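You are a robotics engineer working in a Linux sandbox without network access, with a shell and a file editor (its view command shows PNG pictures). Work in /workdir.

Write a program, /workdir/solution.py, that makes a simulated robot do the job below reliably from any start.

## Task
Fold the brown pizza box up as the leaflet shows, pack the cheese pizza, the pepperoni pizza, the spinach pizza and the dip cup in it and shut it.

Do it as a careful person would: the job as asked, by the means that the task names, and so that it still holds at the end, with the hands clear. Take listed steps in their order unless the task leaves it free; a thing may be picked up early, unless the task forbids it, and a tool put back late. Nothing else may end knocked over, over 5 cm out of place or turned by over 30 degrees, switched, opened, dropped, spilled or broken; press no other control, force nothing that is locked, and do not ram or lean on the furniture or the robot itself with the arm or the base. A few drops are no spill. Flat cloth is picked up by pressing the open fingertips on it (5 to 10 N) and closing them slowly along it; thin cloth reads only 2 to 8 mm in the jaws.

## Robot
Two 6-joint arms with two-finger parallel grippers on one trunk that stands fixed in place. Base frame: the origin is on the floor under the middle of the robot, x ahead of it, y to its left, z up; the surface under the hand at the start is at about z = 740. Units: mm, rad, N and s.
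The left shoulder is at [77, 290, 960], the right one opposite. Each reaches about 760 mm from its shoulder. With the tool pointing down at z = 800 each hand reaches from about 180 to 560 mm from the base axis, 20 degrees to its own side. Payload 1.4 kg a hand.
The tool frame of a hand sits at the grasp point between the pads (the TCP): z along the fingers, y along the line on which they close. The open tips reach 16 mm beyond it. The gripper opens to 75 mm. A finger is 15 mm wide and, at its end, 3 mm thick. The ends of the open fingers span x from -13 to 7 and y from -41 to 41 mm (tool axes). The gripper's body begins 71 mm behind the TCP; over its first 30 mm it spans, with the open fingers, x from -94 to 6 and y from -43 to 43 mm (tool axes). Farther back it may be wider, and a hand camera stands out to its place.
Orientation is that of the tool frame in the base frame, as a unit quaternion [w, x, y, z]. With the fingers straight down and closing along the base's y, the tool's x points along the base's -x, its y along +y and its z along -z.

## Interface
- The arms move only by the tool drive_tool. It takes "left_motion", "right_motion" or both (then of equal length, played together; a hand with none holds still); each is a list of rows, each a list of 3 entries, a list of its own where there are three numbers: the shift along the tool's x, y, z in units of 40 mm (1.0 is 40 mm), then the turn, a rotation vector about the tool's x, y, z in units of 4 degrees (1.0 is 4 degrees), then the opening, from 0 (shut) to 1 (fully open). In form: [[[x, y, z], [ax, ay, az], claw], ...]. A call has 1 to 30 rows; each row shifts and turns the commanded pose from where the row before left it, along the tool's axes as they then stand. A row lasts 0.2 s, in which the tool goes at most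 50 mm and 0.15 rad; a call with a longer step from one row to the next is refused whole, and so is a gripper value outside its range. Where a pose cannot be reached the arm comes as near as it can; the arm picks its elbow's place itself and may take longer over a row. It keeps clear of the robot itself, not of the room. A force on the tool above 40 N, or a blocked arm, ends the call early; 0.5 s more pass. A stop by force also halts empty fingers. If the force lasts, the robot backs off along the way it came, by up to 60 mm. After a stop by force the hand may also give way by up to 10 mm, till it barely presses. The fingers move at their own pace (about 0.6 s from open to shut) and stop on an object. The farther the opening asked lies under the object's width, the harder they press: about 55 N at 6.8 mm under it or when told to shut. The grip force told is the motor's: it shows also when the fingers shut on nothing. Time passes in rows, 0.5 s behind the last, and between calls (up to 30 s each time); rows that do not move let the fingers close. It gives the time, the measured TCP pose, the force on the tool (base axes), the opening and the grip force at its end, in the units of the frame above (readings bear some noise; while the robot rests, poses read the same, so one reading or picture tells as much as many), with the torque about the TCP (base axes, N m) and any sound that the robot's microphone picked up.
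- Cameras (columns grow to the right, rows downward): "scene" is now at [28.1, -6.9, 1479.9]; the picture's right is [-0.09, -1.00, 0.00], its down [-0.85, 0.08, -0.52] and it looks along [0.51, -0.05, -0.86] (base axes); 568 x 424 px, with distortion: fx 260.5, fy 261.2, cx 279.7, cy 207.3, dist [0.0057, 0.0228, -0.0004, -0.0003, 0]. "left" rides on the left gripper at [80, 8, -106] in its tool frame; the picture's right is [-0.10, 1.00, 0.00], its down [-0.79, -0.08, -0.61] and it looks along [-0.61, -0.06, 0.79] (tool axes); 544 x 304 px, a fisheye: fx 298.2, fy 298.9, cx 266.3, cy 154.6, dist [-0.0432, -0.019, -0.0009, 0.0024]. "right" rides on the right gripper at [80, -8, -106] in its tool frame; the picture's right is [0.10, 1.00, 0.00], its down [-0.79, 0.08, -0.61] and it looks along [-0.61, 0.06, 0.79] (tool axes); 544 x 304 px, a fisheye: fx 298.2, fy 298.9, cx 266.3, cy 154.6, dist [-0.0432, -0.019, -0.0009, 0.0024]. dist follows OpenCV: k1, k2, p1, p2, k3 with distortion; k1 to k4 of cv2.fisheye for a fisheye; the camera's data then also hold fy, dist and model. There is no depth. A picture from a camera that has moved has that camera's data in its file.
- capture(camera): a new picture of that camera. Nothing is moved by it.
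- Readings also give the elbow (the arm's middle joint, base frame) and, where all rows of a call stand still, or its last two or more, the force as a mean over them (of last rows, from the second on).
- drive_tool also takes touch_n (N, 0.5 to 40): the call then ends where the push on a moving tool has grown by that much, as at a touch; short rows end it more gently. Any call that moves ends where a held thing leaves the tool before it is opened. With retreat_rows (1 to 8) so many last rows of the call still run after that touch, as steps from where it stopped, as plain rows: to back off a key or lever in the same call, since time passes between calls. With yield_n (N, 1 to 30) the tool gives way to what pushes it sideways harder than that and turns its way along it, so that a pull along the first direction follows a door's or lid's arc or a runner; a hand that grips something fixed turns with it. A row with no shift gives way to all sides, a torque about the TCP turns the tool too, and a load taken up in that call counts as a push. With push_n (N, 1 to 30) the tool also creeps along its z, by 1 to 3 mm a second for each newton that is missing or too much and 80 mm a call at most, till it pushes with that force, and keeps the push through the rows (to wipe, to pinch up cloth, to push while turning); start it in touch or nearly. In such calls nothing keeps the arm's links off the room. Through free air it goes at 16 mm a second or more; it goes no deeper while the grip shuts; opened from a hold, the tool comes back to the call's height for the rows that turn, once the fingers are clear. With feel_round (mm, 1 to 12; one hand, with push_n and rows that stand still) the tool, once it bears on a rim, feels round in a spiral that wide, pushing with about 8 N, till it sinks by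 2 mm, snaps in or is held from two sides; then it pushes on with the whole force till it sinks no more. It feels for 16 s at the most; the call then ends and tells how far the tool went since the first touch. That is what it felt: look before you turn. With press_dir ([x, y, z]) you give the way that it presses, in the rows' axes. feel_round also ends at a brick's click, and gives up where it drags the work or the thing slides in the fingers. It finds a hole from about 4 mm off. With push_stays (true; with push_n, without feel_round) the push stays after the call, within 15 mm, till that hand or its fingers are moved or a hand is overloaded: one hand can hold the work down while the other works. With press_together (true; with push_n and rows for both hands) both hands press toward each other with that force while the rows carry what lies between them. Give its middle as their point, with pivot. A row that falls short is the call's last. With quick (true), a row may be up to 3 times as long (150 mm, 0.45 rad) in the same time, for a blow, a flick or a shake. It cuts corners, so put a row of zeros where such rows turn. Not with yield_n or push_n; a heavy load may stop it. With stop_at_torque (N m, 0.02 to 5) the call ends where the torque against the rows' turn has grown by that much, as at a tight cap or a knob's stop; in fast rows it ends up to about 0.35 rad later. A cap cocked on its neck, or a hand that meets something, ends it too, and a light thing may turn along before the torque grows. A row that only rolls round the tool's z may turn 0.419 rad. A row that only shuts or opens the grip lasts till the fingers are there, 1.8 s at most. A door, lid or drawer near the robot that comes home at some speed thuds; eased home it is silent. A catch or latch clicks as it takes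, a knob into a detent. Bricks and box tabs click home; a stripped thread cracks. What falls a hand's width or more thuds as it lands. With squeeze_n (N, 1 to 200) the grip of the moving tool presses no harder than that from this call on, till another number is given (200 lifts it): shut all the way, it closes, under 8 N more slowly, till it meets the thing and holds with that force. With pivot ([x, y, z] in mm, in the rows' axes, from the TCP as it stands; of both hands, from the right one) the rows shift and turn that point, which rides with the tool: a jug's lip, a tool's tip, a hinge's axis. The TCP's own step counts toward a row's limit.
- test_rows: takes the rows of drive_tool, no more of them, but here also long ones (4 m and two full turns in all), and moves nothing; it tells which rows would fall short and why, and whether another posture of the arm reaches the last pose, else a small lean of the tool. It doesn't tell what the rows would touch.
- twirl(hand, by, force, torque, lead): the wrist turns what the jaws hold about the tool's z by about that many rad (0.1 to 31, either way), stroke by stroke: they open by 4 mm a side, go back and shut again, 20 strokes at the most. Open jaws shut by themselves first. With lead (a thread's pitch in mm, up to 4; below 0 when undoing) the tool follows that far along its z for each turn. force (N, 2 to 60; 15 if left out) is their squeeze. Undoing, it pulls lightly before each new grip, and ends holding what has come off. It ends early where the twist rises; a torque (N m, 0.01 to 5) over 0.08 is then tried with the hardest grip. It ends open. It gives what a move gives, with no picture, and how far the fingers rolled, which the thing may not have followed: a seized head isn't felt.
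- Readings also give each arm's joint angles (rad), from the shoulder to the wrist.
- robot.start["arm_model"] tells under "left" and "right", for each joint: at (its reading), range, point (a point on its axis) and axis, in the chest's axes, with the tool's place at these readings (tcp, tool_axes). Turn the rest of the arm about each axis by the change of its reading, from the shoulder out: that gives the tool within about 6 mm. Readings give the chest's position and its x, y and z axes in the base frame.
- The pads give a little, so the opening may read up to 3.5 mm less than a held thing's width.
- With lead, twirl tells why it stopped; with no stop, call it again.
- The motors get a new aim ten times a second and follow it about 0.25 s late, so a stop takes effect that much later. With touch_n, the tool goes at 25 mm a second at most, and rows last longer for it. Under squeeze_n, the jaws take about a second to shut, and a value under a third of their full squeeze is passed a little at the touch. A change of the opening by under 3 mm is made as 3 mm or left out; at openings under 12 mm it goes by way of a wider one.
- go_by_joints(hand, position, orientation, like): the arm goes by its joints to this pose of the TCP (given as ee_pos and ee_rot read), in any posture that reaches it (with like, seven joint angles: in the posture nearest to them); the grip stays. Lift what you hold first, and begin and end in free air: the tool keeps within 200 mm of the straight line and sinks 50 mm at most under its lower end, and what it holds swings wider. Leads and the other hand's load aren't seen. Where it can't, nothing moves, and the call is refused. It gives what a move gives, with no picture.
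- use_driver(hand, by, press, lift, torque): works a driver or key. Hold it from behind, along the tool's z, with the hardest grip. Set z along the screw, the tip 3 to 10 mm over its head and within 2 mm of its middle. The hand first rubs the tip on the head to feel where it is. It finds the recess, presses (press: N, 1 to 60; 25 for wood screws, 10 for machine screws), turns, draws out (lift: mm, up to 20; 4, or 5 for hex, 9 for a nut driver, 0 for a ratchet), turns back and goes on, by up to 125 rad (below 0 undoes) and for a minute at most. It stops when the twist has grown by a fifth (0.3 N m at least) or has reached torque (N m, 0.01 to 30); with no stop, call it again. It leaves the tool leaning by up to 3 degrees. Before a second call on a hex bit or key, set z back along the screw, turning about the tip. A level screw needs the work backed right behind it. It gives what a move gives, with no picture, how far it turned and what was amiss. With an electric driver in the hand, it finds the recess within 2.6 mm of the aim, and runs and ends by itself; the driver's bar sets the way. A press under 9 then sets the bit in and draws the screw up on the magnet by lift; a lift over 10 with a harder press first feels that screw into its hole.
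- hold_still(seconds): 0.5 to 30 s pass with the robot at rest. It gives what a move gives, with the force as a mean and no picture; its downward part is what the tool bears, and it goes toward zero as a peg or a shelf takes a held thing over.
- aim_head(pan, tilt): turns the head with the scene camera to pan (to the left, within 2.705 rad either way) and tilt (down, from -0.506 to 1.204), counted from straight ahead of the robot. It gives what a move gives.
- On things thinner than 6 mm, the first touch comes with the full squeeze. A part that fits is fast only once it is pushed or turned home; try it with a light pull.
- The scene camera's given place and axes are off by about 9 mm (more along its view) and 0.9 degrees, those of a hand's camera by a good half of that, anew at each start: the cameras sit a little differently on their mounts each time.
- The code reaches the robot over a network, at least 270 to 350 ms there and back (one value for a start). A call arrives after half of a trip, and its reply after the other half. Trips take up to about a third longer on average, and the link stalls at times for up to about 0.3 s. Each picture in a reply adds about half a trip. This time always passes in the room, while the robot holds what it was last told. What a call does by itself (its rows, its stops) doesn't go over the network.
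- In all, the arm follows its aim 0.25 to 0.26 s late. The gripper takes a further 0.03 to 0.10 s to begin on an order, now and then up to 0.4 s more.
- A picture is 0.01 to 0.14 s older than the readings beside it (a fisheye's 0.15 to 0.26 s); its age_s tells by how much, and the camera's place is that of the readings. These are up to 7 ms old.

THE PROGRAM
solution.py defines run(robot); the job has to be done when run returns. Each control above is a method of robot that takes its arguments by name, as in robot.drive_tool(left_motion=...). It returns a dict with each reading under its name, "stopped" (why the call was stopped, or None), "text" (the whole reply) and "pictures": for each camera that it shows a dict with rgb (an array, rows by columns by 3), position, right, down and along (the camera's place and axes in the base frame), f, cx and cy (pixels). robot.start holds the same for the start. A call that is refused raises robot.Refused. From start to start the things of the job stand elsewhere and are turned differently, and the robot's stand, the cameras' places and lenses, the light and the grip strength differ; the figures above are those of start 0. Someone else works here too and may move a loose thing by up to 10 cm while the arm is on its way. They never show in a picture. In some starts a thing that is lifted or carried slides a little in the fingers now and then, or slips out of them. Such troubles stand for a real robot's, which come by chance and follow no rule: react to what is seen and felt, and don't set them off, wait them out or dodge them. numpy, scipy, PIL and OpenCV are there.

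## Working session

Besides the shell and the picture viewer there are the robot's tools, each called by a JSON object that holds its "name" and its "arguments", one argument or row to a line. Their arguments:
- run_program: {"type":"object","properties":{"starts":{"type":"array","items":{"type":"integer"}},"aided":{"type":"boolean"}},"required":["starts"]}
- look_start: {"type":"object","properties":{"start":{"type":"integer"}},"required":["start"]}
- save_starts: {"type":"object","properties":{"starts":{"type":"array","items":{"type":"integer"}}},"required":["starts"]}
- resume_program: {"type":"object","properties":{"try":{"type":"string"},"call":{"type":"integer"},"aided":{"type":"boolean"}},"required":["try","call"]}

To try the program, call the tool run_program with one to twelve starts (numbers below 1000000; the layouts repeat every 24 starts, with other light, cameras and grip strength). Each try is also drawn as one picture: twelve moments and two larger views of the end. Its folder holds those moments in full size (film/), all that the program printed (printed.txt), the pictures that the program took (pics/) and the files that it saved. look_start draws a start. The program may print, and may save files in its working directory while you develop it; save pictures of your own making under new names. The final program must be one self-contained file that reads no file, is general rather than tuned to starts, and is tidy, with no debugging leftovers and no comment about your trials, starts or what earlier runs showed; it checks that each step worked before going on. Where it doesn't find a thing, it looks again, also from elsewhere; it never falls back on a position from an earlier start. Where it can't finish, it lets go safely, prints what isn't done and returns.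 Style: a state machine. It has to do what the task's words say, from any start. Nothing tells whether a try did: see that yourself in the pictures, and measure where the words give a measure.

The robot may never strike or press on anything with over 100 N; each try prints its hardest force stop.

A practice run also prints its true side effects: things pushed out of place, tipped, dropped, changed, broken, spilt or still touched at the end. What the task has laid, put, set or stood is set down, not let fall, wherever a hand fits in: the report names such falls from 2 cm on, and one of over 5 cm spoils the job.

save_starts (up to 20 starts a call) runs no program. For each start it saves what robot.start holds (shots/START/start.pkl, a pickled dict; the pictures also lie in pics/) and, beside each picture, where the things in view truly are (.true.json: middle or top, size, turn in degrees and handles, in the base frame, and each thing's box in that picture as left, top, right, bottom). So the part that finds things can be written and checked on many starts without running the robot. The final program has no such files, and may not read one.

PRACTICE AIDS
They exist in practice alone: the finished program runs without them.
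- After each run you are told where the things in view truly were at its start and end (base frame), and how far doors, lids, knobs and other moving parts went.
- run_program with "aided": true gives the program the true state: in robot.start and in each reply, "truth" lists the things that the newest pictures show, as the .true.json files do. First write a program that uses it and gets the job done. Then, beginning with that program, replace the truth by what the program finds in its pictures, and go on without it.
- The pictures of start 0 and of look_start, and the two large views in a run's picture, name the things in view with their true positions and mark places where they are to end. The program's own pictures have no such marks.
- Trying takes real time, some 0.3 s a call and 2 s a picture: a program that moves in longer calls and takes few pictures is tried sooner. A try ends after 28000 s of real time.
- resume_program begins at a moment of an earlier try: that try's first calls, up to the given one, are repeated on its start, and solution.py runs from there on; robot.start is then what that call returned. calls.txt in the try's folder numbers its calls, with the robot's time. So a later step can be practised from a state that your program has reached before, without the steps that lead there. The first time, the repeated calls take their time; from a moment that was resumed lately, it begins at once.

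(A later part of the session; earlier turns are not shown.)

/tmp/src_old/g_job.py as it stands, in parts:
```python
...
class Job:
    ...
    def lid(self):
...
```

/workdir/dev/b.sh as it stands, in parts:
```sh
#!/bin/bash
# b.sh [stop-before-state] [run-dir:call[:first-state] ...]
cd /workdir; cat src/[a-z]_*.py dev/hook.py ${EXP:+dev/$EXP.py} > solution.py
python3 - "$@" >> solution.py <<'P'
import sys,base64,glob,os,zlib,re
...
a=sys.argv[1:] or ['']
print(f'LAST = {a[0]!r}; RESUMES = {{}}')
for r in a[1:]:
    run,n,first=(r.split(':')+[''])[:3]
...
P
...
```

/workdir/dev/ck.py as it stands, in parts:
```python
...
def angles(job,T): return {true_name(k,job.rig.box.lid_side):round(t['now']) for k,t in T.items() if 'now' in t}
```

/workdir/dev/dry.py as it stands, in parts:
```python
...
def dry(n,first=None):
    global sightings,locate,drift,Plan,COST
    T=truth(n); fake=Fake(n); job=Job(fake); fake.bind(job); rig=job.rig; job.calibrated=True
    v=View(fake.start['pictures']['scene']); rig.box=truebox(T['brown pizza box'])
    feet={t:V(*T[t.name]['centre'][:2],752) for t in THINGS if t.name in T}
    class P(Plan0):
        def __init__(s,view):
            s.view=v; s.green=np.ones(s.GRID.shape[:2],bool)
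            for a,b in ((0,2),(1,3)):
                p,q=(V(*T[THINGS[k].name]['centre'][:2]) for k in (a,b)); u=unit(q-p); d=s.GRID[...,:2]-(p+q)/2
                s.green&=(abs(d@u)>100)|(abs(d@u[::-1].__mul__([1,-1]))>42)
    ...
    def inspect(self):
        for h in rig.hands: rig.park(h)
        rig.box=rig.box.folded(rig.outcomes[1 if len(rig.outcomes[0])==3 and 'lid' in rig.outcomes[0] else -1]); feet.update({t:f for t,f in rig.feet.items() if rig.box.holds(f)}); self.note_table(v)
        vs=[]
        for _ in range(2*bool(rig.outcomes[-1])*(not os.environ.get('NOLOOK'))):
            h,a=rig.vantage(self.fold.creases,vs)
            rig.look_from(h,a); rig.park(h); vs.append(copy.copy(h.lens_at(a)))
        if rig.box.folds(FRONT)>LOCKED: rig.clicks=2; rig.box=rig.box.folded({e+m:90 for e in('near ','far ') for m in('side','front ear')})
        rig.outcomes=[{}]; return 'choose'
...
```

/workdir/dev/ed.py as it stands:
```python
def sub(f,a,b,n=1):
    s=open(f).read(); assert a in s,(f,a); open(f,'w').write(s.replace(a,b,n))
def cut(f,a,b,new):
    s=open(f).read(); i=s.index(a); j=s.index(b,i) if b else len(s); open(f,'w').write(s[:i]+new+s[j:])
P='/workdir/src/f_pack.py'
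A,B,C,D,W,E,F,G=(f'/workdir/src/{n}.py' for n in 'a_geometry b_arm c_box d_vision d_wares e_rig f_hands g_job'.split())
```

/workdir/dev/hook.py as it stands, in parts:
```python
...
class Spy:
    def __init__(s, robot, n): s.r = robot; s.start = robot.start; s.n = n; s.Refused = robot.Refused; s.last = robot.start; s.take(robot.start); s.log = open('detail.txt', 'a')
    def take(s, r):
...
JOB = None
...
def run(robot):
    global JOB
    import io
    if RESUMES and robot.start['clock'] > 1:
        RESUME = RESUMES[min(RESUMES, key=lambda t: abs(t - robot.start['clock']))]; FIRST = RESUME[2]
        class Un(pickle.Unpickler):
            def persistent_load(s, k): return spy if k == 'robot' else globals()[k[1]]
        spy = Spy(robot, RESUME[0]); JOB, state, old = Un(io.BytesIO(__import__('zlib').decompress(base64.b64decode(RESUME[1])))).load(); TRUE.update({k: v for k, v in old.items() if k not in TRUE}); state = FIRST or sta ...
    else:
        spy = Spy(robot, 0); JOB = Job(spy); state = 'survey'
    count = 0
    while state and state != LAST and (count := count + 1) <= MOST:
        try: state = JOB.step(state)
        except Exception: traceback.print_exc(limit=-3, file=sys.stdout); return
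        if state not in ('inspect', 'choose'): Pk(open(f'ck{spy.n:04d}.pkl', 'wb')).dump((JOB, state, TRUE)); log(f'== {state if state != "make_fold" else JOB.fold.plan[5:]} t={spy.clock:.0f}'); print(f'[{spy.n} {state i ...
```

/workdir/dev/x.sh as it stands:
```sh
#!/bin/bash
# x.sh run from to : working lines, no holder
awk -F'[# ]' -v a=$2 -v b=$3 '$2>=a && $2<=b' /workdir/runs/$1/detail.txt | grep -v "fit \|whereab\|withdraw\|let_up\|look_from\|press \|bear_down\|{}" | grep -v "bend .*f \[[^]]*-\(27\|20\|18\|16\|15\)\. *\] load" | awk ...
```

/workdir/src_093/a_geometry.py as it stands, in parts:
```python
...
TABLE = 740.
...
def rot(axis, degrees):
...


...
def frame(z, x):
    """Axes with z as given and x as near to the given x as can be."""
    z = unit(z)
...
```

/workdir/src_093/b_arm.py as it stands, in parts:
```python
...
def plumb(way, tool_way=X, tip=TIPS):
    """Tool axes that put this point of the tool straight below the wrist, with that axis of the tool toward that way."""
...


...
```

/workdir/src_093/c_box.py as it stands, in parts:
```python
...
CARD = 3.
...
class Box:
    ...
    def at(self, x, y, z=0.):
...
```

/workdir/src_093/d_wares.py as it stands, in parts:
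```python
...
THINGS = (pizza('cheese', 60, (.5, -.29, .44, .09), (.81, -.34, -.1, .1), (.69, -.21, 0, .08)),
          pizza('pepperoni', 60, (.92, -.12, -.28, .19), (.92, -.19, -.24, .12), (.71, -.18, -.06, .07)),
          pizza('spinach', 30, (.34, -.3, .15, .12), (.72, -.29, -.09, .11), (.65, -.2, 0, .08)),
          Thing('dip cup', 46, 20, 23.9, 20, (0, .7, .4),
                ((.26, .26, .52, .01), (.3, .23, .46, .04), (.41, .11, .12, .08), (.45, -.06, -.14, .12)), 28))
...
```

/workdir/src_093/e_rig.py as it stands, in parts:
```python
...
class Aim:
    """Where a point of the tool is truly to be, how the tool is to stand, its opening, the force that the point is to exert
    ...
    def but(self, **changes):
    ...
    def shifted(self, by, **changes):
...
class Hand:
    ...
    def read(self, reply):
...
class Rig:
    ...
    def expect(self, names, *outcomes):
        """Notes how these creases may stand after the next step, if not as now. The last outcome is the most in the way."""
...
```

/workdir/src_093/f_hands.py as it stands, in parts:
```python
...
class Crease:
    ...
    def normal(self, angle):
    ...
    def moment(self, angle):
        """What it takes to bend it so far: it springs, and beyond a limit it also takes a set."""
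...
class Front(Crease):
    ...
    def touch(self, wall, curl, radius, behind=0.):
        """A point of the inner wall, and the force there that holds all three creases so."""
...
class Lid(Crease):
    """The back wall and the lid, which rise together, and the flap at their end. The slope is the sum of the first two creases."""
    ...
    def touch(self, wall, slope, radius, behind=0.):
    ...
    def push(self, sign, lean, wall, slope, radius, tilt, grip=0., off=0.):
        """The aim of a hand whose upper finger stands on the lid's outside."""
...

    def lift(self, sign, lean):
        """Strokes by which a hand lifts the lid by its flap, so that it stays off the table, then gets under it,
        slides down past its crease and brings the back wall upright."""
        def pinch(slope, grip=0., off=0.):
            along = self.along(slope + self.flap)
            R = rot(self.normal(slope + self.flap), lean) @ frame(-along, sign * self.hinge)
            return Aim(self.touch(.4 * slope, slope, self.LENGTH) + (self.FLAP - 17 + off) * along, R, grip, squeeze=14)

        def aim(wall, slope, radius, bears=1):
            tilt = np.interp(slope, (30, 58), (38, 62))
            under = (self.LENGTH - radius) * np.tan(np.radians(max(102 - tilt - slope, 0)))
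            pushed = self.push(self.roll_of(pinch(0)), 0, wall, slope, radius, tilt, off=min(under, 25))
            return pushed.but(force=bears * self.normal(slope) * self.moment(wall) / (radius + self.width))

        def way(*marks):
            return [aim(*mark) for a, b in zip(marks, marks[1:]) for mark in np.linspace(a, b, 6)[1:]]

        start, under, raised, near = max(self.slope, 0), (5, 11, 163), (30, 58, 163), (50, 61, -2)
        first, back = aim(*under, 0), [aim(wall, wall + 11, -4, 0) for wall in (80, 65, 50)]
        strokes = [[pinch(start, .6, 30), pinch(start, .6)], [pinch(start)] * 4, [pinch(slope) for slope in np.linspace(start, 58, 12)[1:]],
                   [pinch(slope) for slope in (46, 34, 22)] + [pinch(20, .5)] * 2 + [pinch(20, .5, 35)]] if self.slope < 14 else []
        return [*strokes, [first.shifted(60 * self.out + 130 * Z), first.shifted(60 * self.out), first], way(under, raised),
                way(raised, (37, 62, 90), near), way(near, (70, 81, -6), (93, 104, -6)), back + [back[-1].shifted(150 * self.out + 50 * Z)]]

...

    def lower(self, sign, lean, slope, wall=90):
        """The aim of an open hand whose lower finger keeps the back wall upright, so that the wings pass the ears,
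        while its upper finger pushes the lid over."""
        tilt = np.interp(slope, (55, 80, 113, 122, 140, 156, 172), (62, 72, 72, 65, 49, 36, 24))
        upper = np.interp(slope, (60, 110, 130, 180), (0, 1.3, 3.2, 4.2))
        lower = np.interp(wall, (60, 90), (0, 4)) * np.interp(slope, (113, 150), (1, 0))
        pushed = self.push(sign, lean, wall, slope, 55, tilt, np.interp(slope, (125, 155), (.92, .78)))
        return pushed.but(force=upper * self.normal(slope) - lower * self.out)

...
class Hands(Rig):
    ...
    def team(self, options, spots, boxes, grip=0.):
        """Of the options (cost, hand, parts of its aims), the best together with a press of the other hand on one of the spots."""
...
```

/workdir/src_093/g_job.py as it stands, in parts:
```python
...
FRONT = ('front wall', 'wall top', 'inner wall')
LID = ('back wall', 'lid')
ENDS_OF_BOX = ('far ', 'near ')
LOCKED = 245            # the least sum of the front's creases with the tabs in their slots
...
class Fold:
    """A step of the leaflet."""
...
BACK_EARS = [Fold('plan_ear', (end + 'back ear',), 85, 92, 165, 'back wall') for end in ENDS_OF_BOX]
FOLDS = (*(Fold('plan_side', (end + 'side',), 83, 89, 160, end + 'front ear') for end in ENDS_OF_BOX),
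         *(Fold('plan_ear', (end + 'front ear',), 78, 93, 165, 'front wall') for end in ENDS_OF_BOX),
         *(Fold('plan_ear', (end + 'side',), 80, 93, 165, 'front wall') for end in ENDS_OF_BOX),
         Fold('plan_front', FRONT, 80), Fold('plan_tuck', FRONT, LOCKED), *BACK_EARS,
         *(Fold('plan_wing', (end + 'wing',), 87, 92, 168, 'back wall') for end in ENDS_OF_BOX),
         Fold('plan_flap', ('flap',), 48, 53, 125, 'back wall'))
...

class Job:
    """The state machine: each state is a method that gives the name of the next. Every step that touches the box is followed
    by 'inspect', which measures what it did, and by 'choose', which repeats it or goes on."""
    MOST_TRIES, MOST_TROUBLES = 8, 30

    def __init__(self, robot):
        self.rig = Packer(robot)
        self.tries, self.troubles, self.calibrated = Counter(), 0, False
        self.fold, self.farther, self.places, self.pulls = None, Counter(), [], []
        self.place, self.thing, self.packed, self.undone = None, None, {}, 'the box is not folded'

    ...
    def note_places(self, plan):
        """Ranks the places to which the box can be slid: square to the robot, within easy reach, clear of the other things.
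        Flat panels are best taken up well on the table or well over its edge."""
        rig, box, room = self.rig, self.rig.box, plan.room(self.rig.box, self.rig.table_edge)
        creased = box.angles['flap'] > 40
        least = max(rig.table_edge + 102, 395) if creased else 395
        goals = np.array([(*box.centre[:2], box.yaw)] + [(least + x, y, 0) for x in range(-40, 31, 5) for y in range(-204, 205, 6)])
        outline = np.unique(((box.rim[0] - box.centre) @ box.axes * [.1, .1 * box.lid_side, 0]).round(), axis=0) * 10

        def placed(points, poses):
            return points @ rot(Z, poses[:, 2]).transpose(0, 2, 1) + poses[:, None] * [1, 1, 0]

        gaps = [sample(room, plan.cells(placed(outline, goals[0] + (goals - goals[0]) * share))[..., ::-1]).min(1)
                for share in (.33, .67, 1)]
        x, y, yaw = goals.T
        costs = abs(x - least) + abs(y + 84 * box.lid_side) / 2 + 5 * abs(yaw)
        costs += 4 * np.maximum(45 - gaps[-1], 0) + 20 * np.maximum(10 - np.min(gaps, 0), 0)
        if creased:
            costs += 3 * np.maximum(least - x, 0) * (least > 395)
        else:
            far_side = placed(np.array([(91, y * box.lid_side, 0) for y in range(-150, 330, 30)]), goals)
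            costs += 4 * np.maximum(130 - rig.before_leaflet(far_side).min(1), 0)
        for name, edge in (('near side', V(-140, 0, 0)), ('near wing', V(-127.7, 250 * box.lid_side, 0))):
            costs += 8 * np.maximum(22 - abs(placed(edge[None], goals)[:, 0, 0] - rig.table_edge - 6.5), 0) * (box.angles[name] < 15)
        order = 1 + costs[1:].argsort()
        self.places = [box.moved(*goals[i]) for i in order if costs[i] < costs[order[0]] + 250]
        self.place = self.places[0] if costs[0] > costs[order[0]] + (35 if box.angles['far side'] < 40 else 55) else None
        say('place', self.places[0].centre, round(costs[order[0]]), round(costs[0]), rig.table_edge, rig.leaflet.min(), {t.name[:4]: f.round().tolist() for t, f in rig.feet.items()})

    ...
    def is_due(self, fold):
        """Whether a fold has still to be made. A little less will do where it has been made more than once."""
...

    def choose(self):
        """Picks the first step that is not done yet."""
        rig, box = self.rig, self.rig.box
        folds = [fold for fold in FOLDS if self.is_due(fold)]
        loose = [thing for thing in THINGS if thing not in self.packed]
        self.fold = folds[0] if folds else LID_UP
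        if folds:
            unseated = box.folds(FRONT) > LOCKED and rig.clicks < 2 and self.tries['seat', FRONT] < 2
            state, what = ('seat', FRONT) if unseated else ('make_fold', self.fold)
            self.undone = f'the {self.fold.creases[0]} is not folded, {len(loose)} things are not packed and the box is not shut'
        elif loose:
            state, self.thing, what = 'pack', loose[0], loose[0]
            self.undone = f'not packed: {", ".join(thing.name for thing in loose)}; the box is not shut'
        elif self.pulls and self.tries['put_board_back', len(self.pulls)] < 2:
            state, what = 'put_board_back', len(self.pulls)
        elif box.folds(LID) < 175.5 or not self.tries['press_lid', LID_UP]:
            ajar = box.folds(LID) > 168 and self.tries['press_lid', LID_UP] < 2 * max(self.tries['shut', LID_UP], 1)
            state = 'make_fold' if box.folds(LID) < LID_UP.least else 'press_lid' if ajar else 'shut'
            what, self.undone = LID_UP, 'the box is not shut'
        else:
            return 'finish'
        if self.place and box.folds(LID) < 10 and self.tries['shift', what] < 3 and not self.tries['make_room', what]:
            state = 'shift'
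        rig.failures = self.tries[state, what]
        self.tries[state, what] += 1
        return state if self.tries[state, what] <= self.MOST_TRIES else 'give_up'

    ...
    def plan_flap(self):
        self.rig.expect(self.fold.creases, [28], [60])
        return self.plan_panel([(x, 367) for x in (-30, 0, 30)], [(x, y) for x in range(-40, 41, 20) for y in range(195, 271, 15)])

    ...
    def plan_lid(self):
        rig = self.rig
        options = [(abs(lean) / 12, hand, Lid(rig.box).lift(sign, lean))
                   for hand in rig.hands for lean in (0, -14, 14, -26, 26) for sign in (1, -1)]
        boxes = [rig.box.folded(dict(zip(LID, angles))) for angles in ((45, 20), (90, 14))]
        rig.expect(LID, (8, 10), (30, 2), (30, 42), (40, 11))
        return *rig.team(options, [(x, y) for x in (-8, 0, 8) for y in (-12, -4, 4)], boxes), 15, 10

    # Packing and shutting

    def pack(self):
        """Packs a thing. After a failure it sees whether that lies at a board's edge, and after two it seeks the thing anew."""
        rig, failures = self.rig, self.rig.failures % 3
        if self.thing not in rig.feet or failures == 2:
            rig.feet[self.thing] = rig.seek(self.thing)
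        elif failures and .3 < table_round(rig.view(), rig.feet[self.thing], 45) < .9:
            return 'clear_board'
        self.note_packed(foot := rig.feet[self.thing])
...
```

View /workdir/start0/pics/000_scene.png

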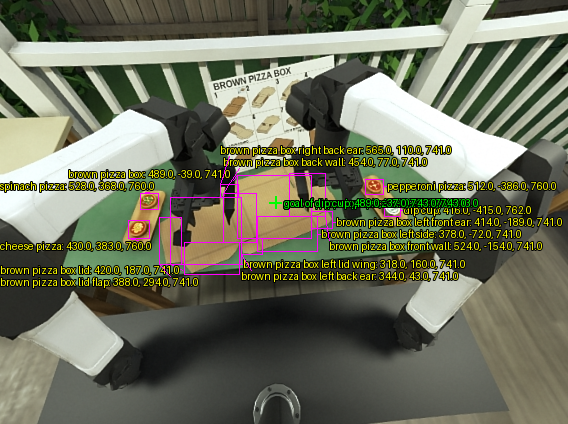

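```bash
cd /workdir && ls runs/091_start1200 | head -30; ls runs/091_start1200/ck*; cat runs/091_start1200/printed.txt | tail -40 | cut -c1-250; ls /tmp/*.png | head -30
```

```text
calls.txt
ck0006.pkl
ck0047.pkl
ck0066.pkl
ck0107.pkl
ck0139.pkl
ck0170.pkl
ck0200.pkl
ck0236.pkl
ck0265.pkl
ck0295.pkl
ck0324.pkl
ck0361.pkl
ck0395.pkl
ck0428.pkl
ck0456.pkl
ck0477.pkl
ck0499.pkl
ck0520.pkl
ck0554.pkl
ck0596.pkl
ck0611.pkl
detail.txt
film
film.png
insp0107.pkl
insp0139.pkl
insp0170.pkl
insp0200.pkl
insp0236.pkl
runs/091_start1200/ck0006.pkl
runs/091_start1200/ck0047.pkl
runs/091_start1200/ck0066.pkl
runs/091_start1200/ck0107.pkl
runs/091_start1200/ck0139.pkl
runs/091_start1200/ck0170.pkl
runs/091_start1200/ck0200.pkl
runs/091_start1200/ck0236.pkl
runs/091_start1200/ck0265.pkl
runs/091_start1200/ck0295.pkl
runs/091_start1200/ck0324.pkl
runs/091_start1200/ck0361.pkl
runs/091_start1200/ck0395.pkl
runs/091_start1200/ck0428.pkl
runs/091_start1200/ck0456.pkl
runs/091_start1200/ck0477.pkl
runs/091_start1200/ck0499.pkl
runs/091_start1200/ck0520.pkl
runs/091_start1200/ck0554.pkl
runs/091_start1200/ck0596.pkl
runs/091_start1200/ck0611.pkl
[6 calibrate] [47 shift] [66 side] got 94/94 -38/-38 -38/-38
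[107 side] got 92/91 -27/-27 -26/-27
[139 ear] got 88/87 93/92
[170 ear] got 87/86 91/91
[200 front] got 52/52 60/56 0/2
[236 tuck] #248 heard: click, click
got 91/89 73/90 95/89
[265 ear] got 87/85
[295 ear] got 88/88
[324 wing] got 94/94
[361 wing] got 97/96
[395 flap] got 58/57
[428 pack] [456 pack] [477 pack] [499 pack] [520 lid] got 39/40 2/0
[554 shut] got 95/87 83/90 54/89
[596 press_lid] got 95/87 85/93 63/86
[611 finish] The box is folded, packed and shut.
[611 None] 
/tmp/a.png
/tmp/all0.png
/tmp/all1.png
/tmp/fin0.png
/tmp/fin1.png
/tmp/m.png
/tmp/m1.png
/tmp/m2.png
/tmp/m20.png
/tmp/m3.png
/tmp/m4.png
```

```bash
cd /workdir && python3 - <<'EOF'
exec(open('dev/ed.py').read())
cut(F,"    def lift(self, sign, lean):","    def lower(self, sign, lean, slope",'''    def pinch(self, sign, lean):
        """Strokes by which a hand lifts the lid by its upright flap, so that it stays off the table, and comes round to get under it."""
        def aim(slope, grip=0., off=0.):
            along = self.along(slope + self.flap)
            R = rot(self.normal(slope + self.flap), lean) @ frame(-along, sign * self.hinge)
            return Aim(self.touch(.4 * slope, slope, self.LENGTH) + (self.FLAP - 17 + off) * along, R, grip, squeeze=14)

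        start = max(self.slope, 0)
        return [[aim(start, .6, 30), aim(start, .6)], [aim(start)] * 4, [aim(slope) for slope in np.linspace(start, 58, 12)[1:]],
                [aim(slope) for slope in (46, 34, 22)] + [aim(20, .5)] * 2 + [aim(20, .5, 35)]]

    def wedge(self, sign, lean):
        """Strokes by which the shut fingers slide under the edge of a flap that is all but straight, and lift the lid."""
        def aim(angle, radius, down=0.):
            point = self.at(angle, radius)
            pushed = self.push(sign, lean, 0, 0, 0, np.interp(point[2] - TABLE, (0, 60), (38, 62)))
            return pushed.but(point=point, force=-down * Z)

        edge = self.width + self.LENGTH + self.FLAP * np.cos(np.radians(self.flap))
        marks = (.5, edge - 14), (4, edge - 18), (10, 245), (20, 236), (32, 224), (44, 212)
        return [[aim(1, edge + 12)], [aim(.5, edge + 4, 3), aim(*marks[0], 3)],
                [aim(*mark) for a, b in zip(marks, marks[1:]) for mark in np.linspace(a, b, 4)[1:]]]

    def lift(self, sign, lean):
        """Strokes by which a hand gets under the lid, slides down past its crease and brings the back wall upright."""
        def aim(wall, slope, radius, bears=1):
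            tilt = np.interp(slope, (30, 58), (38, 62))
            under = (self.LENGTH - radius) * np.tan(np.radians(max(102 - tilt - slope, 0)))
            pushed = self.push(roll, 0, wall, slope, radius, tilt, off=min(under, 25))
            return pushed.but(force=bears * self.normal(slope) * self.moment(wall) / (radius + self.width))

        def way(*marks):
            return [aim(*mark) for a, b in zip(marks, marks[1:]) for mark in np.linspace(a, b, 6)[1:]]

        strokes = self.pinch(sign, lean) if self.flap > 40 else self.wedge(sign, lean)
        roll, under, raised, near = np.sign(strokes[0][0].R[:, 1] @ self.out), (5, 11, 163), (30, 58, 163), (50, 61, -2)
        first, back = aim(*under, 0), [aim(wall, wall + 11, -4, 0) for wall in (80, 65, 50)]
        if self.flap > 40:
            strokes = [*strokes * (self.slope < 14), [first.shifted(60 * self.out + 130 * Z), first.shifted(60 * self.out), first],
                       way(under, raised)]
        return [*strokes, way(raised, (37, 62, 90), near), way(near, (70, 81, -6), (93, 104, -6)),
                back + [back[-1].shifted(150 * self.out + 50 * Z)]]

    def lay(self, sign, lean, x):
        """Strokes by which the shut fingertips lay the lid back on the table, from its inside."""
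        def aim(share, off=0., down=0.):
            point = self.touch(share * self.rest, share * self.slope, 35, -CARD / 2 - off) + x * self.hinge
            return Aim(point, rot(self.out, lean) @ plumb(sign * self.hinge), 0., force=-down * Z)

        return [[aim(1, 12)], [aim(share, 0, 2) for share in np.linspace(1, 0, 9)], [aim(0, 0, 12)],
                [aim(0, 4), aim(.5, 10), aim(.5, 10).shifted(30 * Z)]]

''')
sub(F,"strokes * (self.slope < 14)","strokes * int(self.slope < 14)")
cut(G,"FOLDS = (*(Fold('plan_side'","class Job:",'''TRAY_FOLDS = (*(Fold('plan_side', (end + 'side',), 83, 89, 160, end + 'front ear') for end in ENDS_OF_BOX),
              *(Fold('plan_ear', (end + 'front ear',), 78, 93, 165, 'front wall') for end in ENDS_OF_BOX),
              *(Fold('plan_ear', (end + 'side',), 80, 93, 165, 'front wall') for end in ENDS_OF_BOX),
              Fold('plan_front', FRONT, 80), Fold('plan_tuck', FRONT, LOCKED), *BACK_EARS)
HANDLE = Fold('plan_flap', ('flap',), 12, 22, 45, 'back wall')
BACK_UP, LID_BACK, LID_UP = Fold('plan_lid', LID, 30, before='back wall'), Fold('plan_lid_back', LID, 0), Fold('plan_lid', LID, 30)
FLAP = Fold('plan_flap', ('flap',), 48, 53, 125, 'back wall')
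LID_FOLDS = (*(Fold('plan_wing', (end + 'wing',), 87, 92, 168, 'back wall') for end in ENDS_OF_BOX), FLAP)


''')
sub(G,"self.tries, self.troubles, self.calibrated = Counter(), 0, False","self.tries, self.troubles, self.calibrated, self.raised = Counter(), 0, False, False")
sub(G,"creased = box.angles['flap'] > 40","creased = box.angles['flap'] > 40 and box.angles['near wing'] > 40")
sub(G,'''    def choose(self):
        """Picks the first step that is not done yet."""
        rig, box = self.rig, self.rig.box
        folds = [fold for fold in FOLDS if self.is_due(fold)]
        loose = [thing for thing in THINGS if thing not in self.packed]
        self.fold = folds[0] if folds else LID_UP
        if folds:
            unseated = box.folds(FRONT) > LOCKED and rig.clicks < 2 and self.tries['seat', FRONT] < 2
''','''    def folds_due(self):
        """The folds still to be made, in the leaflet's order. The flap's edge is turned up as a handle to raise the back wall by,
        a little at first. The lid then leans back, and is laid on the table for its own folds and for the packing."""
        slope = self.rig.box.folds(LID)
        self.raised |= slope > BACK_UP.least
        if not self.raised:
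            handle = HANDLE if self.tries['make_fold', BACK_UP] < 2 else FLAP
            return [fold for fold in (*TRAY_FOLDS, *[handle] * int(slope < 8), BACK_UP) if self.is_due(fold)]
        leans = not self.packed and slope > 12 + 4 * self.tries['make_fold', LID_BACK]
        return [LID_BACK] if leans else [fold for fold in (*TRAY_FOLDS, *LID_FOLDS) if self.is_due(fold)]

    def choose(self):
        """Picks the first step that is not done yet."""
        rig, box, folds = self.rig, self.rig.box, self.folds_due()
        loose = [thing for thing in THINGS if thing not in self.packed]
        self.fold = folds[0] if folds else LID_UP
        if folds:
            unseated = box.folds(FRONT) > LOCKED and self.tries['seat', FRONT] < 1 + (rig.clicks < 2)
''')
sub(G,"self.rig.expect(self.fold.creases, [28], [60])","self.rig.expect(self.fold.creases, [self.fold.rest / 2], [self.fold.rest + 7])")
sub(G,'''    # Packing and shutting
''','''    def plan_lid_back(self):
        rig = self.rig
        options = [(abs(lean) / 12 + abs(x) / 25, hand, Lid(rig.box).lay(sign, lean, x))
                   for hand in rig.hands for x in (0, -25, 25) for lean in (0, -14, 14) for sign in (1, -1)]
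        rig.expect(LID, (2, 0), (18, 4))
        return *rig.team(options, [(x, y) for x in range(-40, 41, 20) for y in (-40, -20, 0)], [rig.box], grip=.8), 15, 10

    # Packing and shutting
''')
sub('/workdir/dev/hook.py',"JOB.__dict__.setdefault('pulls', []);","JOB.__dict__.setdefault('pulls', []); JOB.__dict__.setdefault('raised', False);")
sub('/workdir/dev/dry.py',"rig.outcomes[1 if len(rig.outcomes[0])==3 and 'lid' in rig.outcomes[0] else -1]","rig.outcomes[1 if len(rig.outcomes[0])==3 and 'lid' in rig.outcomes[0] or self.fold is LID_BACK else -1]")
EOF
cat dev/off.py | head -20; export OMP_NUM_THREADS=1; (NOLOOK=1 FIRST=flap python3 dev/dry.py 0 20 > /tmp/d1.txt 2>&1 &  NOLOOK=1 FIRST=flap python3 dev/dry.py 23 6 > /tmp/d2.txt 2>&1; wait); cat /tmp/d1.txt /tmp/d2.txt
```

```text
import json, glob, pickle, time, os
from PIL import Image
for f in sorted(glob.glob('/workdir/src/[a-z]_*.py')): exec(open(f).read())
np.set_printoptions(precision=1, suppress=True, linewidth=200)
def loadpic(f):
    d=json.load(open(f.replace('.png','.json'))); d['rgb']=np.array(Image.open(f).convert('RGB')); return d
def start(s): return pickle.load(open(f'/workdir/shots/{s}/start.pkl','rb'))
def truth(s):
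    th={}
    for c in ['scene','left','right']:
        for t in json.load(open(f'/workdir/shots/{s}/pics/000_{c}.true.json'))['things']: th[t['name']]=t
    return th
def truebox(t):
    y=t['yaw']; return Box(*t['centre'][:2],y,1) if abs(y)<90 else Box(*t['centre'][:2],y%360-180,-1)
def draw(v,box,sc=2):
    im=cv2.resize(v.rgb,None,fx=sc,fy=sc,interpolation=cv2.INTER_CUBIC); idx,pt,n,backed=v.outline(box); uv=v.project(pt)
    for p,k in zip(uv,backed): cv2.circle(im,(int((p[0]+.5)*sc),int((p[1]+.5)*sc)),1,(0,255,255) if k else (255,0,255),-1)
    return im
def tile(ims,cols,f='/tmp/m.png'):
    ims=list(ims); h=max(i.shape[0] for i in ims); w=max(i.shape[1] for i in ims); W=np.zeros((h*((len(ims)+cols-1)//cols),w*cols,3),np.uint8)
Traceback (most recent call last):
  File "/workdir/dev/dry.py", line 95, in <module>
    for n in sys.argv[1:]: dry(int(n),os.environ.get('FIRST'))
                           ~~~^^^^^^^^^^^^^^^^^^^^^^^^^^^^^^^^
  File "/workdir/dev/dry.py", line 80, in dry
    getattr(job,state)(); state=job.inspect(); Hands.team,Hands.bend,Hands.vantage,Hands.look_from,Packer.transfer=keep; continue
    ~~~~~~~~~~~~~~~~~~^^
  File "<string>", line 269, in seat
  File "<string>", line 290, in press
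Trouble: nothing is felt under the fingertips
Traceback (most recent call last):
  File "/workdir/dev/dry.py", line 95, in <module>
    for n in sys.argv[1:]: dry(int(n),os.environ.get('FIRST'))
                           ~~~^^^^^^^^^^^^^^^^^^^^^^^^^^^^^^^^
  File "/workdir/dev/dry.py", line 80, in dry
    getattr(job,state)(); state=job.inspect(); Hands.team,Hands.bend,Hands.vantage,Hands.look_from,Packer.transfer=keep; continue
    ~~~~~~~~~~~~~~~~~~^^
  File "<string>", line 269, in seat
  File "<string>", line 290, in press
Trouble: nothing is felt under the fingertips
```

```bash
cd /workdir && sed -i "s/rig=job.rig; job.calibrated=True/rig=job.rig; job.calibrated=True; job.tries['seat',FRONT]=5/" dev/dry.py; export OMP_NUM_THREADS=1; (NOLOOK=1 FIRST=flap python3 dev/dry.py 0 20 > /tmp/d1.txt 2>&1 &  NOLOOK=1 FIRST=flap python3 dev/dry.py 23 6 > /tmp/d2.txt 2>&1; wait); cat /tmp/d1.txt /tmp/d2.txt
```

```text
The box is folded, packed and shut.
0 278.0 shift[390. -84.] flap1.6 lid0.9 lid_back1.2 wing4.1 wing3.4 flap1.4 h63 pack(0.0,0) h66 pack(0.5,0) h66 pack(2.4,0) h66 pack(2.2,0) lid5.0 shut press_lid t=772 cpu=63
The box is folded, packed and shut.
20 218.0 shift[395.  60.] flap1.6 lid1.0 lid_back1.2 wing4.3 wing4.5 flap1.4 h67 pack(3.0,12) h65 pack(3.0,22) h65 pack(6.0,36) h63 pack(0.3,12) lid5.0 shut press_lid t=773 cpu=69
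The box is folded, packed and shut.
23 290.0 shift[395. -84.] flap1.6 lid0.9 lid_back1.2 wing4.3 wing3.4 flap1.4 h62 pack(0.0,0) h64 pack(0.4,0) h66 pack(2.8,12) h67 pack(2.8,22) lid5.0 shut press_lid t=766 cpu=65
The box is folded, packed and shut.
6 326.0 shift[395. -48.] flap1.7 lid1.0 lid_back1.2 wing4.7 wing4.7 flap1.4 shift[428. -84.] h62 pack(0.7,12) h65 pack(3.9,22) h63 pack(3.0,22) h67 pack(0.0,0) lid4.9 shut press_lid t=804 cpu=65
```

```bash
cd /workdir && diff -r src src_093 | head -150 | cut -c1-150 | grep -c . ; cmp solution.py clean_093.py && echo "solution is still 093"; ls runs/091_start1223/ck* runs/091_start1220/ck* | tr '\n' ' '; cat runs/091_start1223/printed.txt runs/091_start1220/printed.txt | cut -c1-200
```

```text
120
solution is still 093
runs/091_start1220/ck0005.pkl runs/091_start1220/ck0046.pkl runs/091_start1220/ck0068.pkl runs/091_start1220/ck0089.pkl runs/091_start1220/ck0110.pkl runs/091_start1220/ck0152.pkl runs/091_start1220/ck0173.pkl runs/091_start1220/ck0212.pkl runs/091_start1220/ck0244.pkl runs/091_start1220/ck0275.pkl runs/091_start1220/ck0313.pkl runs/091_start1220/ck0345.pkl runs/091_start1220/ck0373.pkl runs/091_start1220/ck0401.pkl runs/091_start1220/ck0423.pkl runs/091_start1220/ck0453.pkl runs/091_start1220/ck0489.pkl runs/091_start1220/ck0528.pkl runs/091_start1220/ck0563.pkl runs/091_start1220/ck0588.pkl runs/091_start1220/ck0607.pkl runs/091_start1220/ck0629.pkl runs/091_start1220/ck0650.pkl runs/091_start1220/ck0660.pkl runs/091_start1220/ck0673.pkl runs/091_start1220/ck0683.pkl runs/091_start1220/ck0693.pkl runs/091_start1220/ck0706.pkl runs/091_start1220/ck0716.pkl runs/091_start1220/ck0726.pkl runs/091_start1220/ck0732.pkl runs/091_start1223/ck0006.pkl runs/091_start1223/ck0047.pkl runs/091_start1223/ck0069.pkl runs/091_start1223/ck0109.pkl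 runs/091_start1223/ck0143.pkl runs/091_start1223/ck0175.pkl runs/091_start1223/ck0209.pkl runs/091_start1223/ck0247.pkl runs/091_start1223/ck0281.pkl runs/091_start1223/ck0311.pkl runs/091_start1223/ck0332.pkl runs/091_start1223/ck0360.pkl runs/091_start1223/ck0389.pkl runs/091_start1223/ck0428.pkl runs/091_start1223/ck0456.pkl runs/091_start1223/ck0489.pkl runs/091_start1223/ck0523.pkl runs/091_start1223/ck0551.pkl runs/091_start1223/ck0573.pkl runs/091_start1223/ck0595.pkl runs/091_start1223/ck0616.pkl runs/091_start1223/ck0651.pkl runs/091_start1223/ck0692.pkl runs/091_start1223/ck0707.pkl [6 calibrate] [47 shift] [69 side] got 91/91 -28/-28 -28/-28
[109 side] got 93/93 -36/-34 -35/-34
[143 ear] got 90/89 92/92
[175 ear] got 88/86 92/92
[209 front] got 52/52 55/56 5/2
[247 tuck] #264 heard: click, click
got 88/89 81/89 95/90
[281 ear] got 88/88
[311 shift] [332 ear] got 87/88
[360 ear] got 89/88
[389 wing] got 87/88
[428 wing] got 94/93
[456 wing] got 96/94
[489 flap] got 69/68
[523 pack] [551 pack] [573 pack] [595 pack] [616 lid] got 37/40 3/0
[651 shut] got 90/87 87/91 113/88
[692 press_lid] got 87/87 93/92 114/87
[707 finish] The box is folded, packed and shut.
[707 None] [5 calibrate] [46 shift] [68 shift] [89 shift] [110 side] got 93/94 -38/-38 -39/-38
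[152 shift] [173 side] got 89/89 -18/-18 -18/-18
[212 ear] got 96/92 92/92
[244 ear] got 88/85 90/89
[275 front] got 49/52 62/46 3/14
[313 tuck] #328 heard: click, click
got 90/89 83/89 86/90
[345 ear] got 79/77
[373 ear] got 91/89
[401 shift] [423 ear] got 91/90
[453 wing] got 90/92
[489 wing] got 100/99
[528 flap] got 66/65
[563 pack] [588 pack] pack: the fingers have missed the pepperoni pizza
[607 pack] [629 pack] pack: a move ended early: stopped in row 10 (left hand): the held thing left the tool; the commanded pose is now the measured one
[650 pack] pack: the spinach pizza is not found
[660 pack] pack: the spinach pizza is not found
[673 pack] pack: the spinach pizza is not found
[683 pack] pack: the spinach pizza is not found
[693 pack] pack: the spinach pizza is not found
[706 pack] pack: the spinach pizza is not found
[716 pack] pack: the spinach pizza is not found
[726 give_up] Not finished: not packed: spinach pizza, dip cup; the box is not shut
[732 None] 
```

```bash
cd /workdir && PEEK=2 MOST=16 dev/b.sh '' 091_start1200:324:choose 091_start1223:389:choose 091_start1220:453:choose && echo built
```

```text
built
```

{"name": "resume_program", "arguments": {
  "try": "091_start1200",
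  "call": 324,
  "aided": true
}}

```text
start 1200: the program crashed; ended at 1033 s after 0 calls; force stops 0; side effects: none; picture: runs/094_start1200/film.png
truly, at the start (base frame, mm): brown pizza box middle [489.0, -39.0, 741.0], turned 17.0 degrees; cheese pizza middle [430.0, 383.0, 760.0], turned -99.0 degrees; brown pizza box inside top [489.0, -37.0, 743.0], turned 17.0 degrees; pepperoni pizza middle [512.0, -386.0, 760.0], turned 147.0 degrees; spinach pizza middle [528.0, 368.0, 760.0], turned -19.0 degrees; dip cup middle [416.0, -415.0, 762.0], turned 107.0 degrees; brown pizza box left front ear middle [414.0, -189.0, 741.0], turned to -0.0 degrees (shut 90.0, open 0.0); brown pizza box left lid wing middle [318.0, 160.0, 741.0], turned to 0.0 degrees (shut 90.0, open 0.0); brown pizza box left back ear middle [344.0, 43.0, 741.0], turned to 0.0 degrees (shut 90.0, open 0.0); brown pizza box left side middle [378.0, -72.0, 741.0], turned to 0.0 degrees (shut 90.0, open 0.0); brown pizza box lid middle [420.0, 187.0, 741.0], turned to 0.0 degrees (shut 90.0, open 0.0); brown pizza box back wall middle [454.0, 77.0, 741.0], turned to -0.0 degrees (shut 90.0, open 0.0); brown pizza box front wall middle [524.0, -154.0, 741.0], turned to -0.0 degrees (shut 90.0, open 0.0); brown pizza box wall top middle [532.0, -181.0, 741.0], turned to -0.0 degrees (shut 90.0, open 0.0); brown pizza box inner wall middle [540.0, -206.0, 741.0], turned to 0.0 degrees (shut 90.0, open 0.0); brown pizza box lid flap middle [388.0, 294.0, 741.0], turned to 0.0 degrees (shut 90.0, open 0.0)
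truly, at the end (base frame, mm): brown pizza box middle [395.0, -92.0, 742.0], turned 1.0 degrees; cheese pizza middle [430.0, 383.0, 760.0], turned -99.0 degrees; brown pizza box inside top [395.0, -90.0, 743.0], turned 1.0 degrees; pepperoni pizza middle [512.0, -386.0, 760.0], turned 147.0 degrees; spinach pizza middle [528.0, 368.0, 760.0], turned -19.0 degrees; dip cup middle [416.0, -415.0, 762.0], turned 107.0 degrees; serving board middle [464.0, -400.0, 746.0], turned 107.0 degrees; serving board middle [479.0, 376.0, 746.0], turned -99.0 degrees; brown pizza box lid flap middle [391.0, 255.0, 742.0], turned to 0.0 degrees (shut 90.0, open 0.0); brown pizza box wall top middle [396.0, -185.0, 790.0], turned to 90.0 degrees (shut 90.0, open 0.0); brown pizza box left front ear middle [333.0, -186.0, 766.0], turned to 89.6 degrees (shut 90.0, open 0.0); brown pizza box front wall middle [396.0, -189.0, 766.0], turned to 89.4 degrees (shut 90.0, open 0.0); brown pizza box inner wall middle [396.0, -182.0, 766.0], turned to 89.2 degrees (shut 90.0, open 0.0)
truly, parts that move: brown pizza box left front ear turns from 90 (shut) to 0 (open) degrees: -0 at the start, -50.2 to 147.9 on the way, 89.6 at the end; brown pizza box left lid wing turns from 90 (shut) to 0 (open) degrees: 0 at the start, 0 to 0.1 on the way, 0.1 at the end; brown pizza box left back ear turns from 90 (shut) to 0 (open) degrees: 0 at the start, -50.2 to 147.3 on the way, 88.1 at the end; brown pizza box left side turns from 90 (shut) to 0 (open) degrees: 0 at the start, 0 to 152.1 on the way, 89.2 at the end; brown pizza box lid turns from 90 (shut) to 0 (open) degrees: 0 at the start, 0 to 0.9 on the way, 0.7 at the end; brown pizza box back wall turns from 90 (shut) to 0 (open) degrees: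 -0 at the start, -1.1 to -0 on the way, -0.9 at the end; brown pizza box front wall turns from 90 (shut) to 0 (open) degrees: -0 at the start, -0 to 90.6 on the way, 89.4 at the end; brown pizza box wall top turns from 90 (shut) to 0 (open) degrees: -0 at the start, -0 to 98.5 on the way, 90 at the end
Traceback (most recent call last):
  File "solution.py", line 2345, in run
    if state not in ('inspect', 'choose'): Pk(open(f'ck{spy.n:04d}.pkl', 'wb')).dump((JOB, state, TRUE)); log(f'== {state if state != "make_fold" else JOB.fold.plan[5:]} t={spy.clock:.0f}'); print(f'[{spy.n} {state if state != "make_fold" else JOB.fold.plan[5:]}]', end=' ')
                                                                                                                                                                            ^^^^^^^^^^^^^^^
TypeError: unsupported format string passed to function.__format__
```

```bash
cd /workdir && sed -i "s/s.last = robot.start; s.take(robot.start)/s.last = robot.start; s.clock = s._c = robot.start['clock']; s.take(robot.start)/" dev/hook.py && PEEK=2 MOST=16 dev/b.sh '' 091_start1200:324:choose 091_start1223:389:choose 091_start1220:453:choose && echo built
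```

```text
built
```

{"name": "resume_program", "arguments": {
  "try": "091_start1200",
  "call": 324,
  "aided": true
}}

```text
start 1200: the program ran to its end; ended at 1451 s after 150 calls; force stops 0; side effects: none; picture: runs/095_start1200/film.png
truly, at the start (base frame, mm): brown pizza box middle [489.0, -39.0, 741.0], turned 17.0 degrees; cheese pizza middle [430.0, 383.0, 760.0], turned -99.0 degrees; brown pizza box inside top [489.0, -37.0, 743.0], turned 17.0 degrees; pepperoni pizza middle [512.0, -386.0, 760.0], turned 147.0 degrees; spinach pizza middle [528.0, 368.0, 760.0], turned -19.0 degrees; dip cup middle [416.0, -415.0, 762.0], turned 107.0 degrees; brown pizza box left front ear middle [414.0, -189.0, 741.0], turned to -0.0 degrees (shut 90.0, open 0.0); brown pizza box left lid wing middle [318.0, 160.0, 741.0], turned to 0.0 degrees (shut 90.0, open 0.0); brown pizza box left back ear middle [344.0, 43.0, 741.0], turned to 0.0 degrees (shut 90.0, open 0.0); brown pizza box left side middle [378.0, -72.0, 741.0], turned to 0.0 degrees (shut 90.0, open 0.0); brown pizza box lid middle [420.0, 187.0, 741.0], turned to 0.0 degrees (shut 90.0, open 0.0); brown pizza box back wall middle [454.0, 77.0, 741.0], turned to -0.0 degrees (shut 90.0, open 0.0); brown pizza box front wall middle [524.0, -154.0, 741.0], turned to -0.0 degrees (shut 90.0, open 0.0); brown pizza box wall top middle [532.0, -181.0, 741.0], turned to -0.0 degrees (shut 90.0, open 0.0); brown pizza box inner wall middle [540.0, -206.0, 741.0], turned to 0.0 degrees (shut 90.0, open 0.0); brown pizza box lid flap middle [388.0, 294.0, 741.0], turned to 0.0 degrees (shut 90.0, open 0.0)
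truly, at the end (base frame, mm): brown pizza box middle [402.0, -102.0, 742.0], turned 1.0 degrees; cheese pizza middle [430.0, 383.0, 760.0], turned -99.0 degrees; brown pizza box inside top [402.0, -100.0, 743.0], turned 1.0 degrees; pepperoni pizza middle [512.0, -386.0, 760.0], turned 147.0 degrees; spinach pizza middle [528.0, 368.0, 760.0], turned -19.0 degrees; dip cup middle [416.0, -415.0, 762.0], turned 107.0 degrees; serving board middle [464.0, -400.0, 746.0], turned 107.0 degrees; serving board middle [479.0, 376.0, 746.0], turned -99.0 degrees; brown pizza box lid flap middle [398.0, 244.0, 751.0], turned to 21.3 degrees (shut 90.0, open 0.0); brown pizza box left front ear middle [340.0, -196.0, 766.0], turned to 89.6 degrees (shut 90.0, open 0.0); brown pizza box wall top middle [403.0, -195.0, 790.0], turned to 90.0 degrees (shut 90.0, open 0.0); brown pizza box front wall middle [403.0, -199.0, 766.0], turned to 89.4 degrees (shut 90.0, open 0.0); brown pizza box inner wall middle [403.0, -192.0, 766.0], turned to 89.2 degrees (shut 90.0, open 0.0)
truly, parts that move: brown pizza box left front ear turns from 90 (shut) to 0 (open) degrees: -0 at the start, -0 to 89.6 on the way, 89.6 at the end; brown pizza box left lid wing turns from 90 (shut) to 0 (open) degrees: 0 at the start, 0 to 0.2 on the way, 0.2 at the end; brown pizza box left back ear turns from 90 (shut) to 0 (open) degrees: 0 at the start, 0 to 88.1 on the way, 87.9 at the end; brown pizza box left side turns from 90 (shut) to 0 (open) degrees: 0 at the start, 0 to 89.2 on the way, 89.2 at the end; brown pizza box lid turns from 90 (shut) to 0 (open) degrees: 0 at the start, 0 to 128.9 on the way, 0.8 at the end; brown pizza box back wall turns from 90 (shut) to 0 (open) degrees: -0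 at the start, -0.9 to 15.3 on the way, -0.1 at the end; brown pizza box front wall turns from 90 (shut) to 0 (open) degrees: -0 at the start, -0 to 89.4 on the way, 89.4 at the end; brown pizza box wall top turns from 90 (shut) to 0 (open) degrees: -0 at the start, -0 to 90 on the way, 90 at the end
[324 seat] [335 flap] got 27/27
[375 lid] got 5/1 66/71
[409 lid_back] got 0/0 0/1
[438 wing] make_fold: the finger has slipped off the card
got 3/5
[474 shift]
```

```bash
cd /workdir; W=140 dev/x.sh 095_start1200 375 475
```

```text
#375 got 27/27
#375 {flap: 27, wall top: 90, front wall: 89, inner wall: 89}
#375 == lid t=1158
#375 team 0.9 left [0 374.7 6.4] [0.25, -0.63, -0.74] holder [0 4 3] [0.25, 0.25, -0.94]
#379 land r [0 4 0.3] off [-2.1 -3.3 2] f [0 0 0] load [2.1 4.2 -9.9] F [-0.5 -1.7 8.1]
#383 l [0 374.7 6.4] off [-3.7 1.7 0.1] f [0 0 0] load [0.7 -2.4 -1.1] F [-0.3 0.2 2]
#385 l [0 348.7 3.7] off [-3.4 8.7 -1.6] f [0 0 -3] load [3.9 -9.8 -10.2] F [-1.7 10.7 11.1]
#388 l [0 249.1 148.8] off [-2.1 0.5 1.8] f [0 0 0] load [1.5 -5.1 -3.2] F [3.5 5.5 1.8]
#389 stroke {lid: 52, back wall: 2}
#391 l [0 128.1 35.4] off [-4.9 0.2 1.9] f [0 -2.5 1.4] load [1.5 -5.7 -1.4] F [-2.4 5.3 4.5]
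#392 stroke {lid: 109, back wall: 9}
#393 l [0 97.5 43.9] off [-4.6 8 -10.5] f [0 -4.9 -1.2] load [1.7 -13.6 -0.8] F [-3.1 17.1 1.5]
#394 stroke {lid: 129, back wall: 0}
#397 l [0 277.1 83.6] off [-0.9 2 -4.6] f [0 0 0] load [-0.8 -1.1 1.1] F [0.7 -0.9 -3.5]
#401 place [390 -84 740] 5 25 282.0 640.0
#409 got 5/1 66/71
#409 {near front ear: 90}
#409 == lid_back t=1270
#409 team 1.1 left [0 142.7 43.1] [0.25, 0.0, -0.97] holder [0 -20 3] [0.17, 0.17, -0.97]
#414 land r [0 -20 -1.4] off [-2 -2.2 3.4] f [0 0 0] load [1.8 1.6 -9.9] F [-4.5 -1.4 9.7]
#418 l [0 142.6 43.1] off [-4.5 0.4 1.2] f [0 0 0] load [1.2 0.1 -2.8] F [-0.5 0.2 2.4]
#419 stroke {lid: 68}
#420 l [0 179.4 3] off [-4.4 1.2 0.8] f [0 0 -2] load [1.1 -0.1 -4.3] F [-1.1 -1.2 2.8]
#421 stroke {lid: 2}
#422 l [0 179.4 3] off [-5.1 1.9 -1.6] f [0 0 -12] load [0 0.6 -8.7] F [-2.2 1.1 10.3]
#423 stroke {lid: 0}
#426 l [0 166.1 63.3] off [-3.3 0.8 -3.4] f [0 0 0] load [-0.6 1.2 6.4] F [0.3 1.3 -3]
#430 place [395 -84 740] 0 19 286.0 640.0
#438 got 0/0 0/1
#438 {flap: 21}
#438 == wing t=1359
#438 team 6.0 left [135.7 215 1] [-0.19, -0.48, -0.86] holder [-35 170 3] [0.52, 0.17, -0.84]
#441 land r [-35 170 2] off [-2.8 0.3 3] f [0 0 0] load [6.7 5.7 -14.1] F [-3.2 -2.5 6.6]
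#447 l [135.7 215 1] off [-3.1 4 1.2] f [0 0 0] load [-0.5 -1.1 -0.4] F [-2.1 0.7 2.1]
#449 l [127.7 215 1] off [-9 0.9 -3.6] f [-26.1 -7.2 3] load [-25.6 -4.9 12.3] F [14.6 9.4 0.9]
#451 l [139.7 214.8 16.2] off [-3.9 0.1 -0.9] f [0 0 0] load [-0.8 0.7 1.2] F [2.6 0.3 -0.4]
#452 stroke {far wing: 6}
#453 l [139.6 214.9 1] off [-5.4 0.8 2.4] f [0 0 0] load [-0.3 -0.1 -1.7] F [-4.8 0.8 3.5]
#454 stroke {far wing: 2}
#455 l [127.2 214.9 1] off [-39.4 -6.5 2.8] f [-12 -3.3 7.5] load [-1.7 0.2 4.7] F [3.4 0.5 -0.5]
#456 stroke {far wing: 5}
#457 l [118.2 214.7 20.4] off [-37.8 -6.6 1.3] f [-9.5 -2.8 7.1] load [0.3 0.9 4.6] F [7.3 -0.3 -1.2]
#459 l [118.2 214.7 20.4] off [-6.4 0.8 -1.3] f [0 0 0] load [0.4 0.4 0.5] F [-0.7 0.3 0.6]
#466 place [390 -84 740] 5 89 279.59999999999997 640.0
#474 got 3/5
#474 == shift t=1450
```

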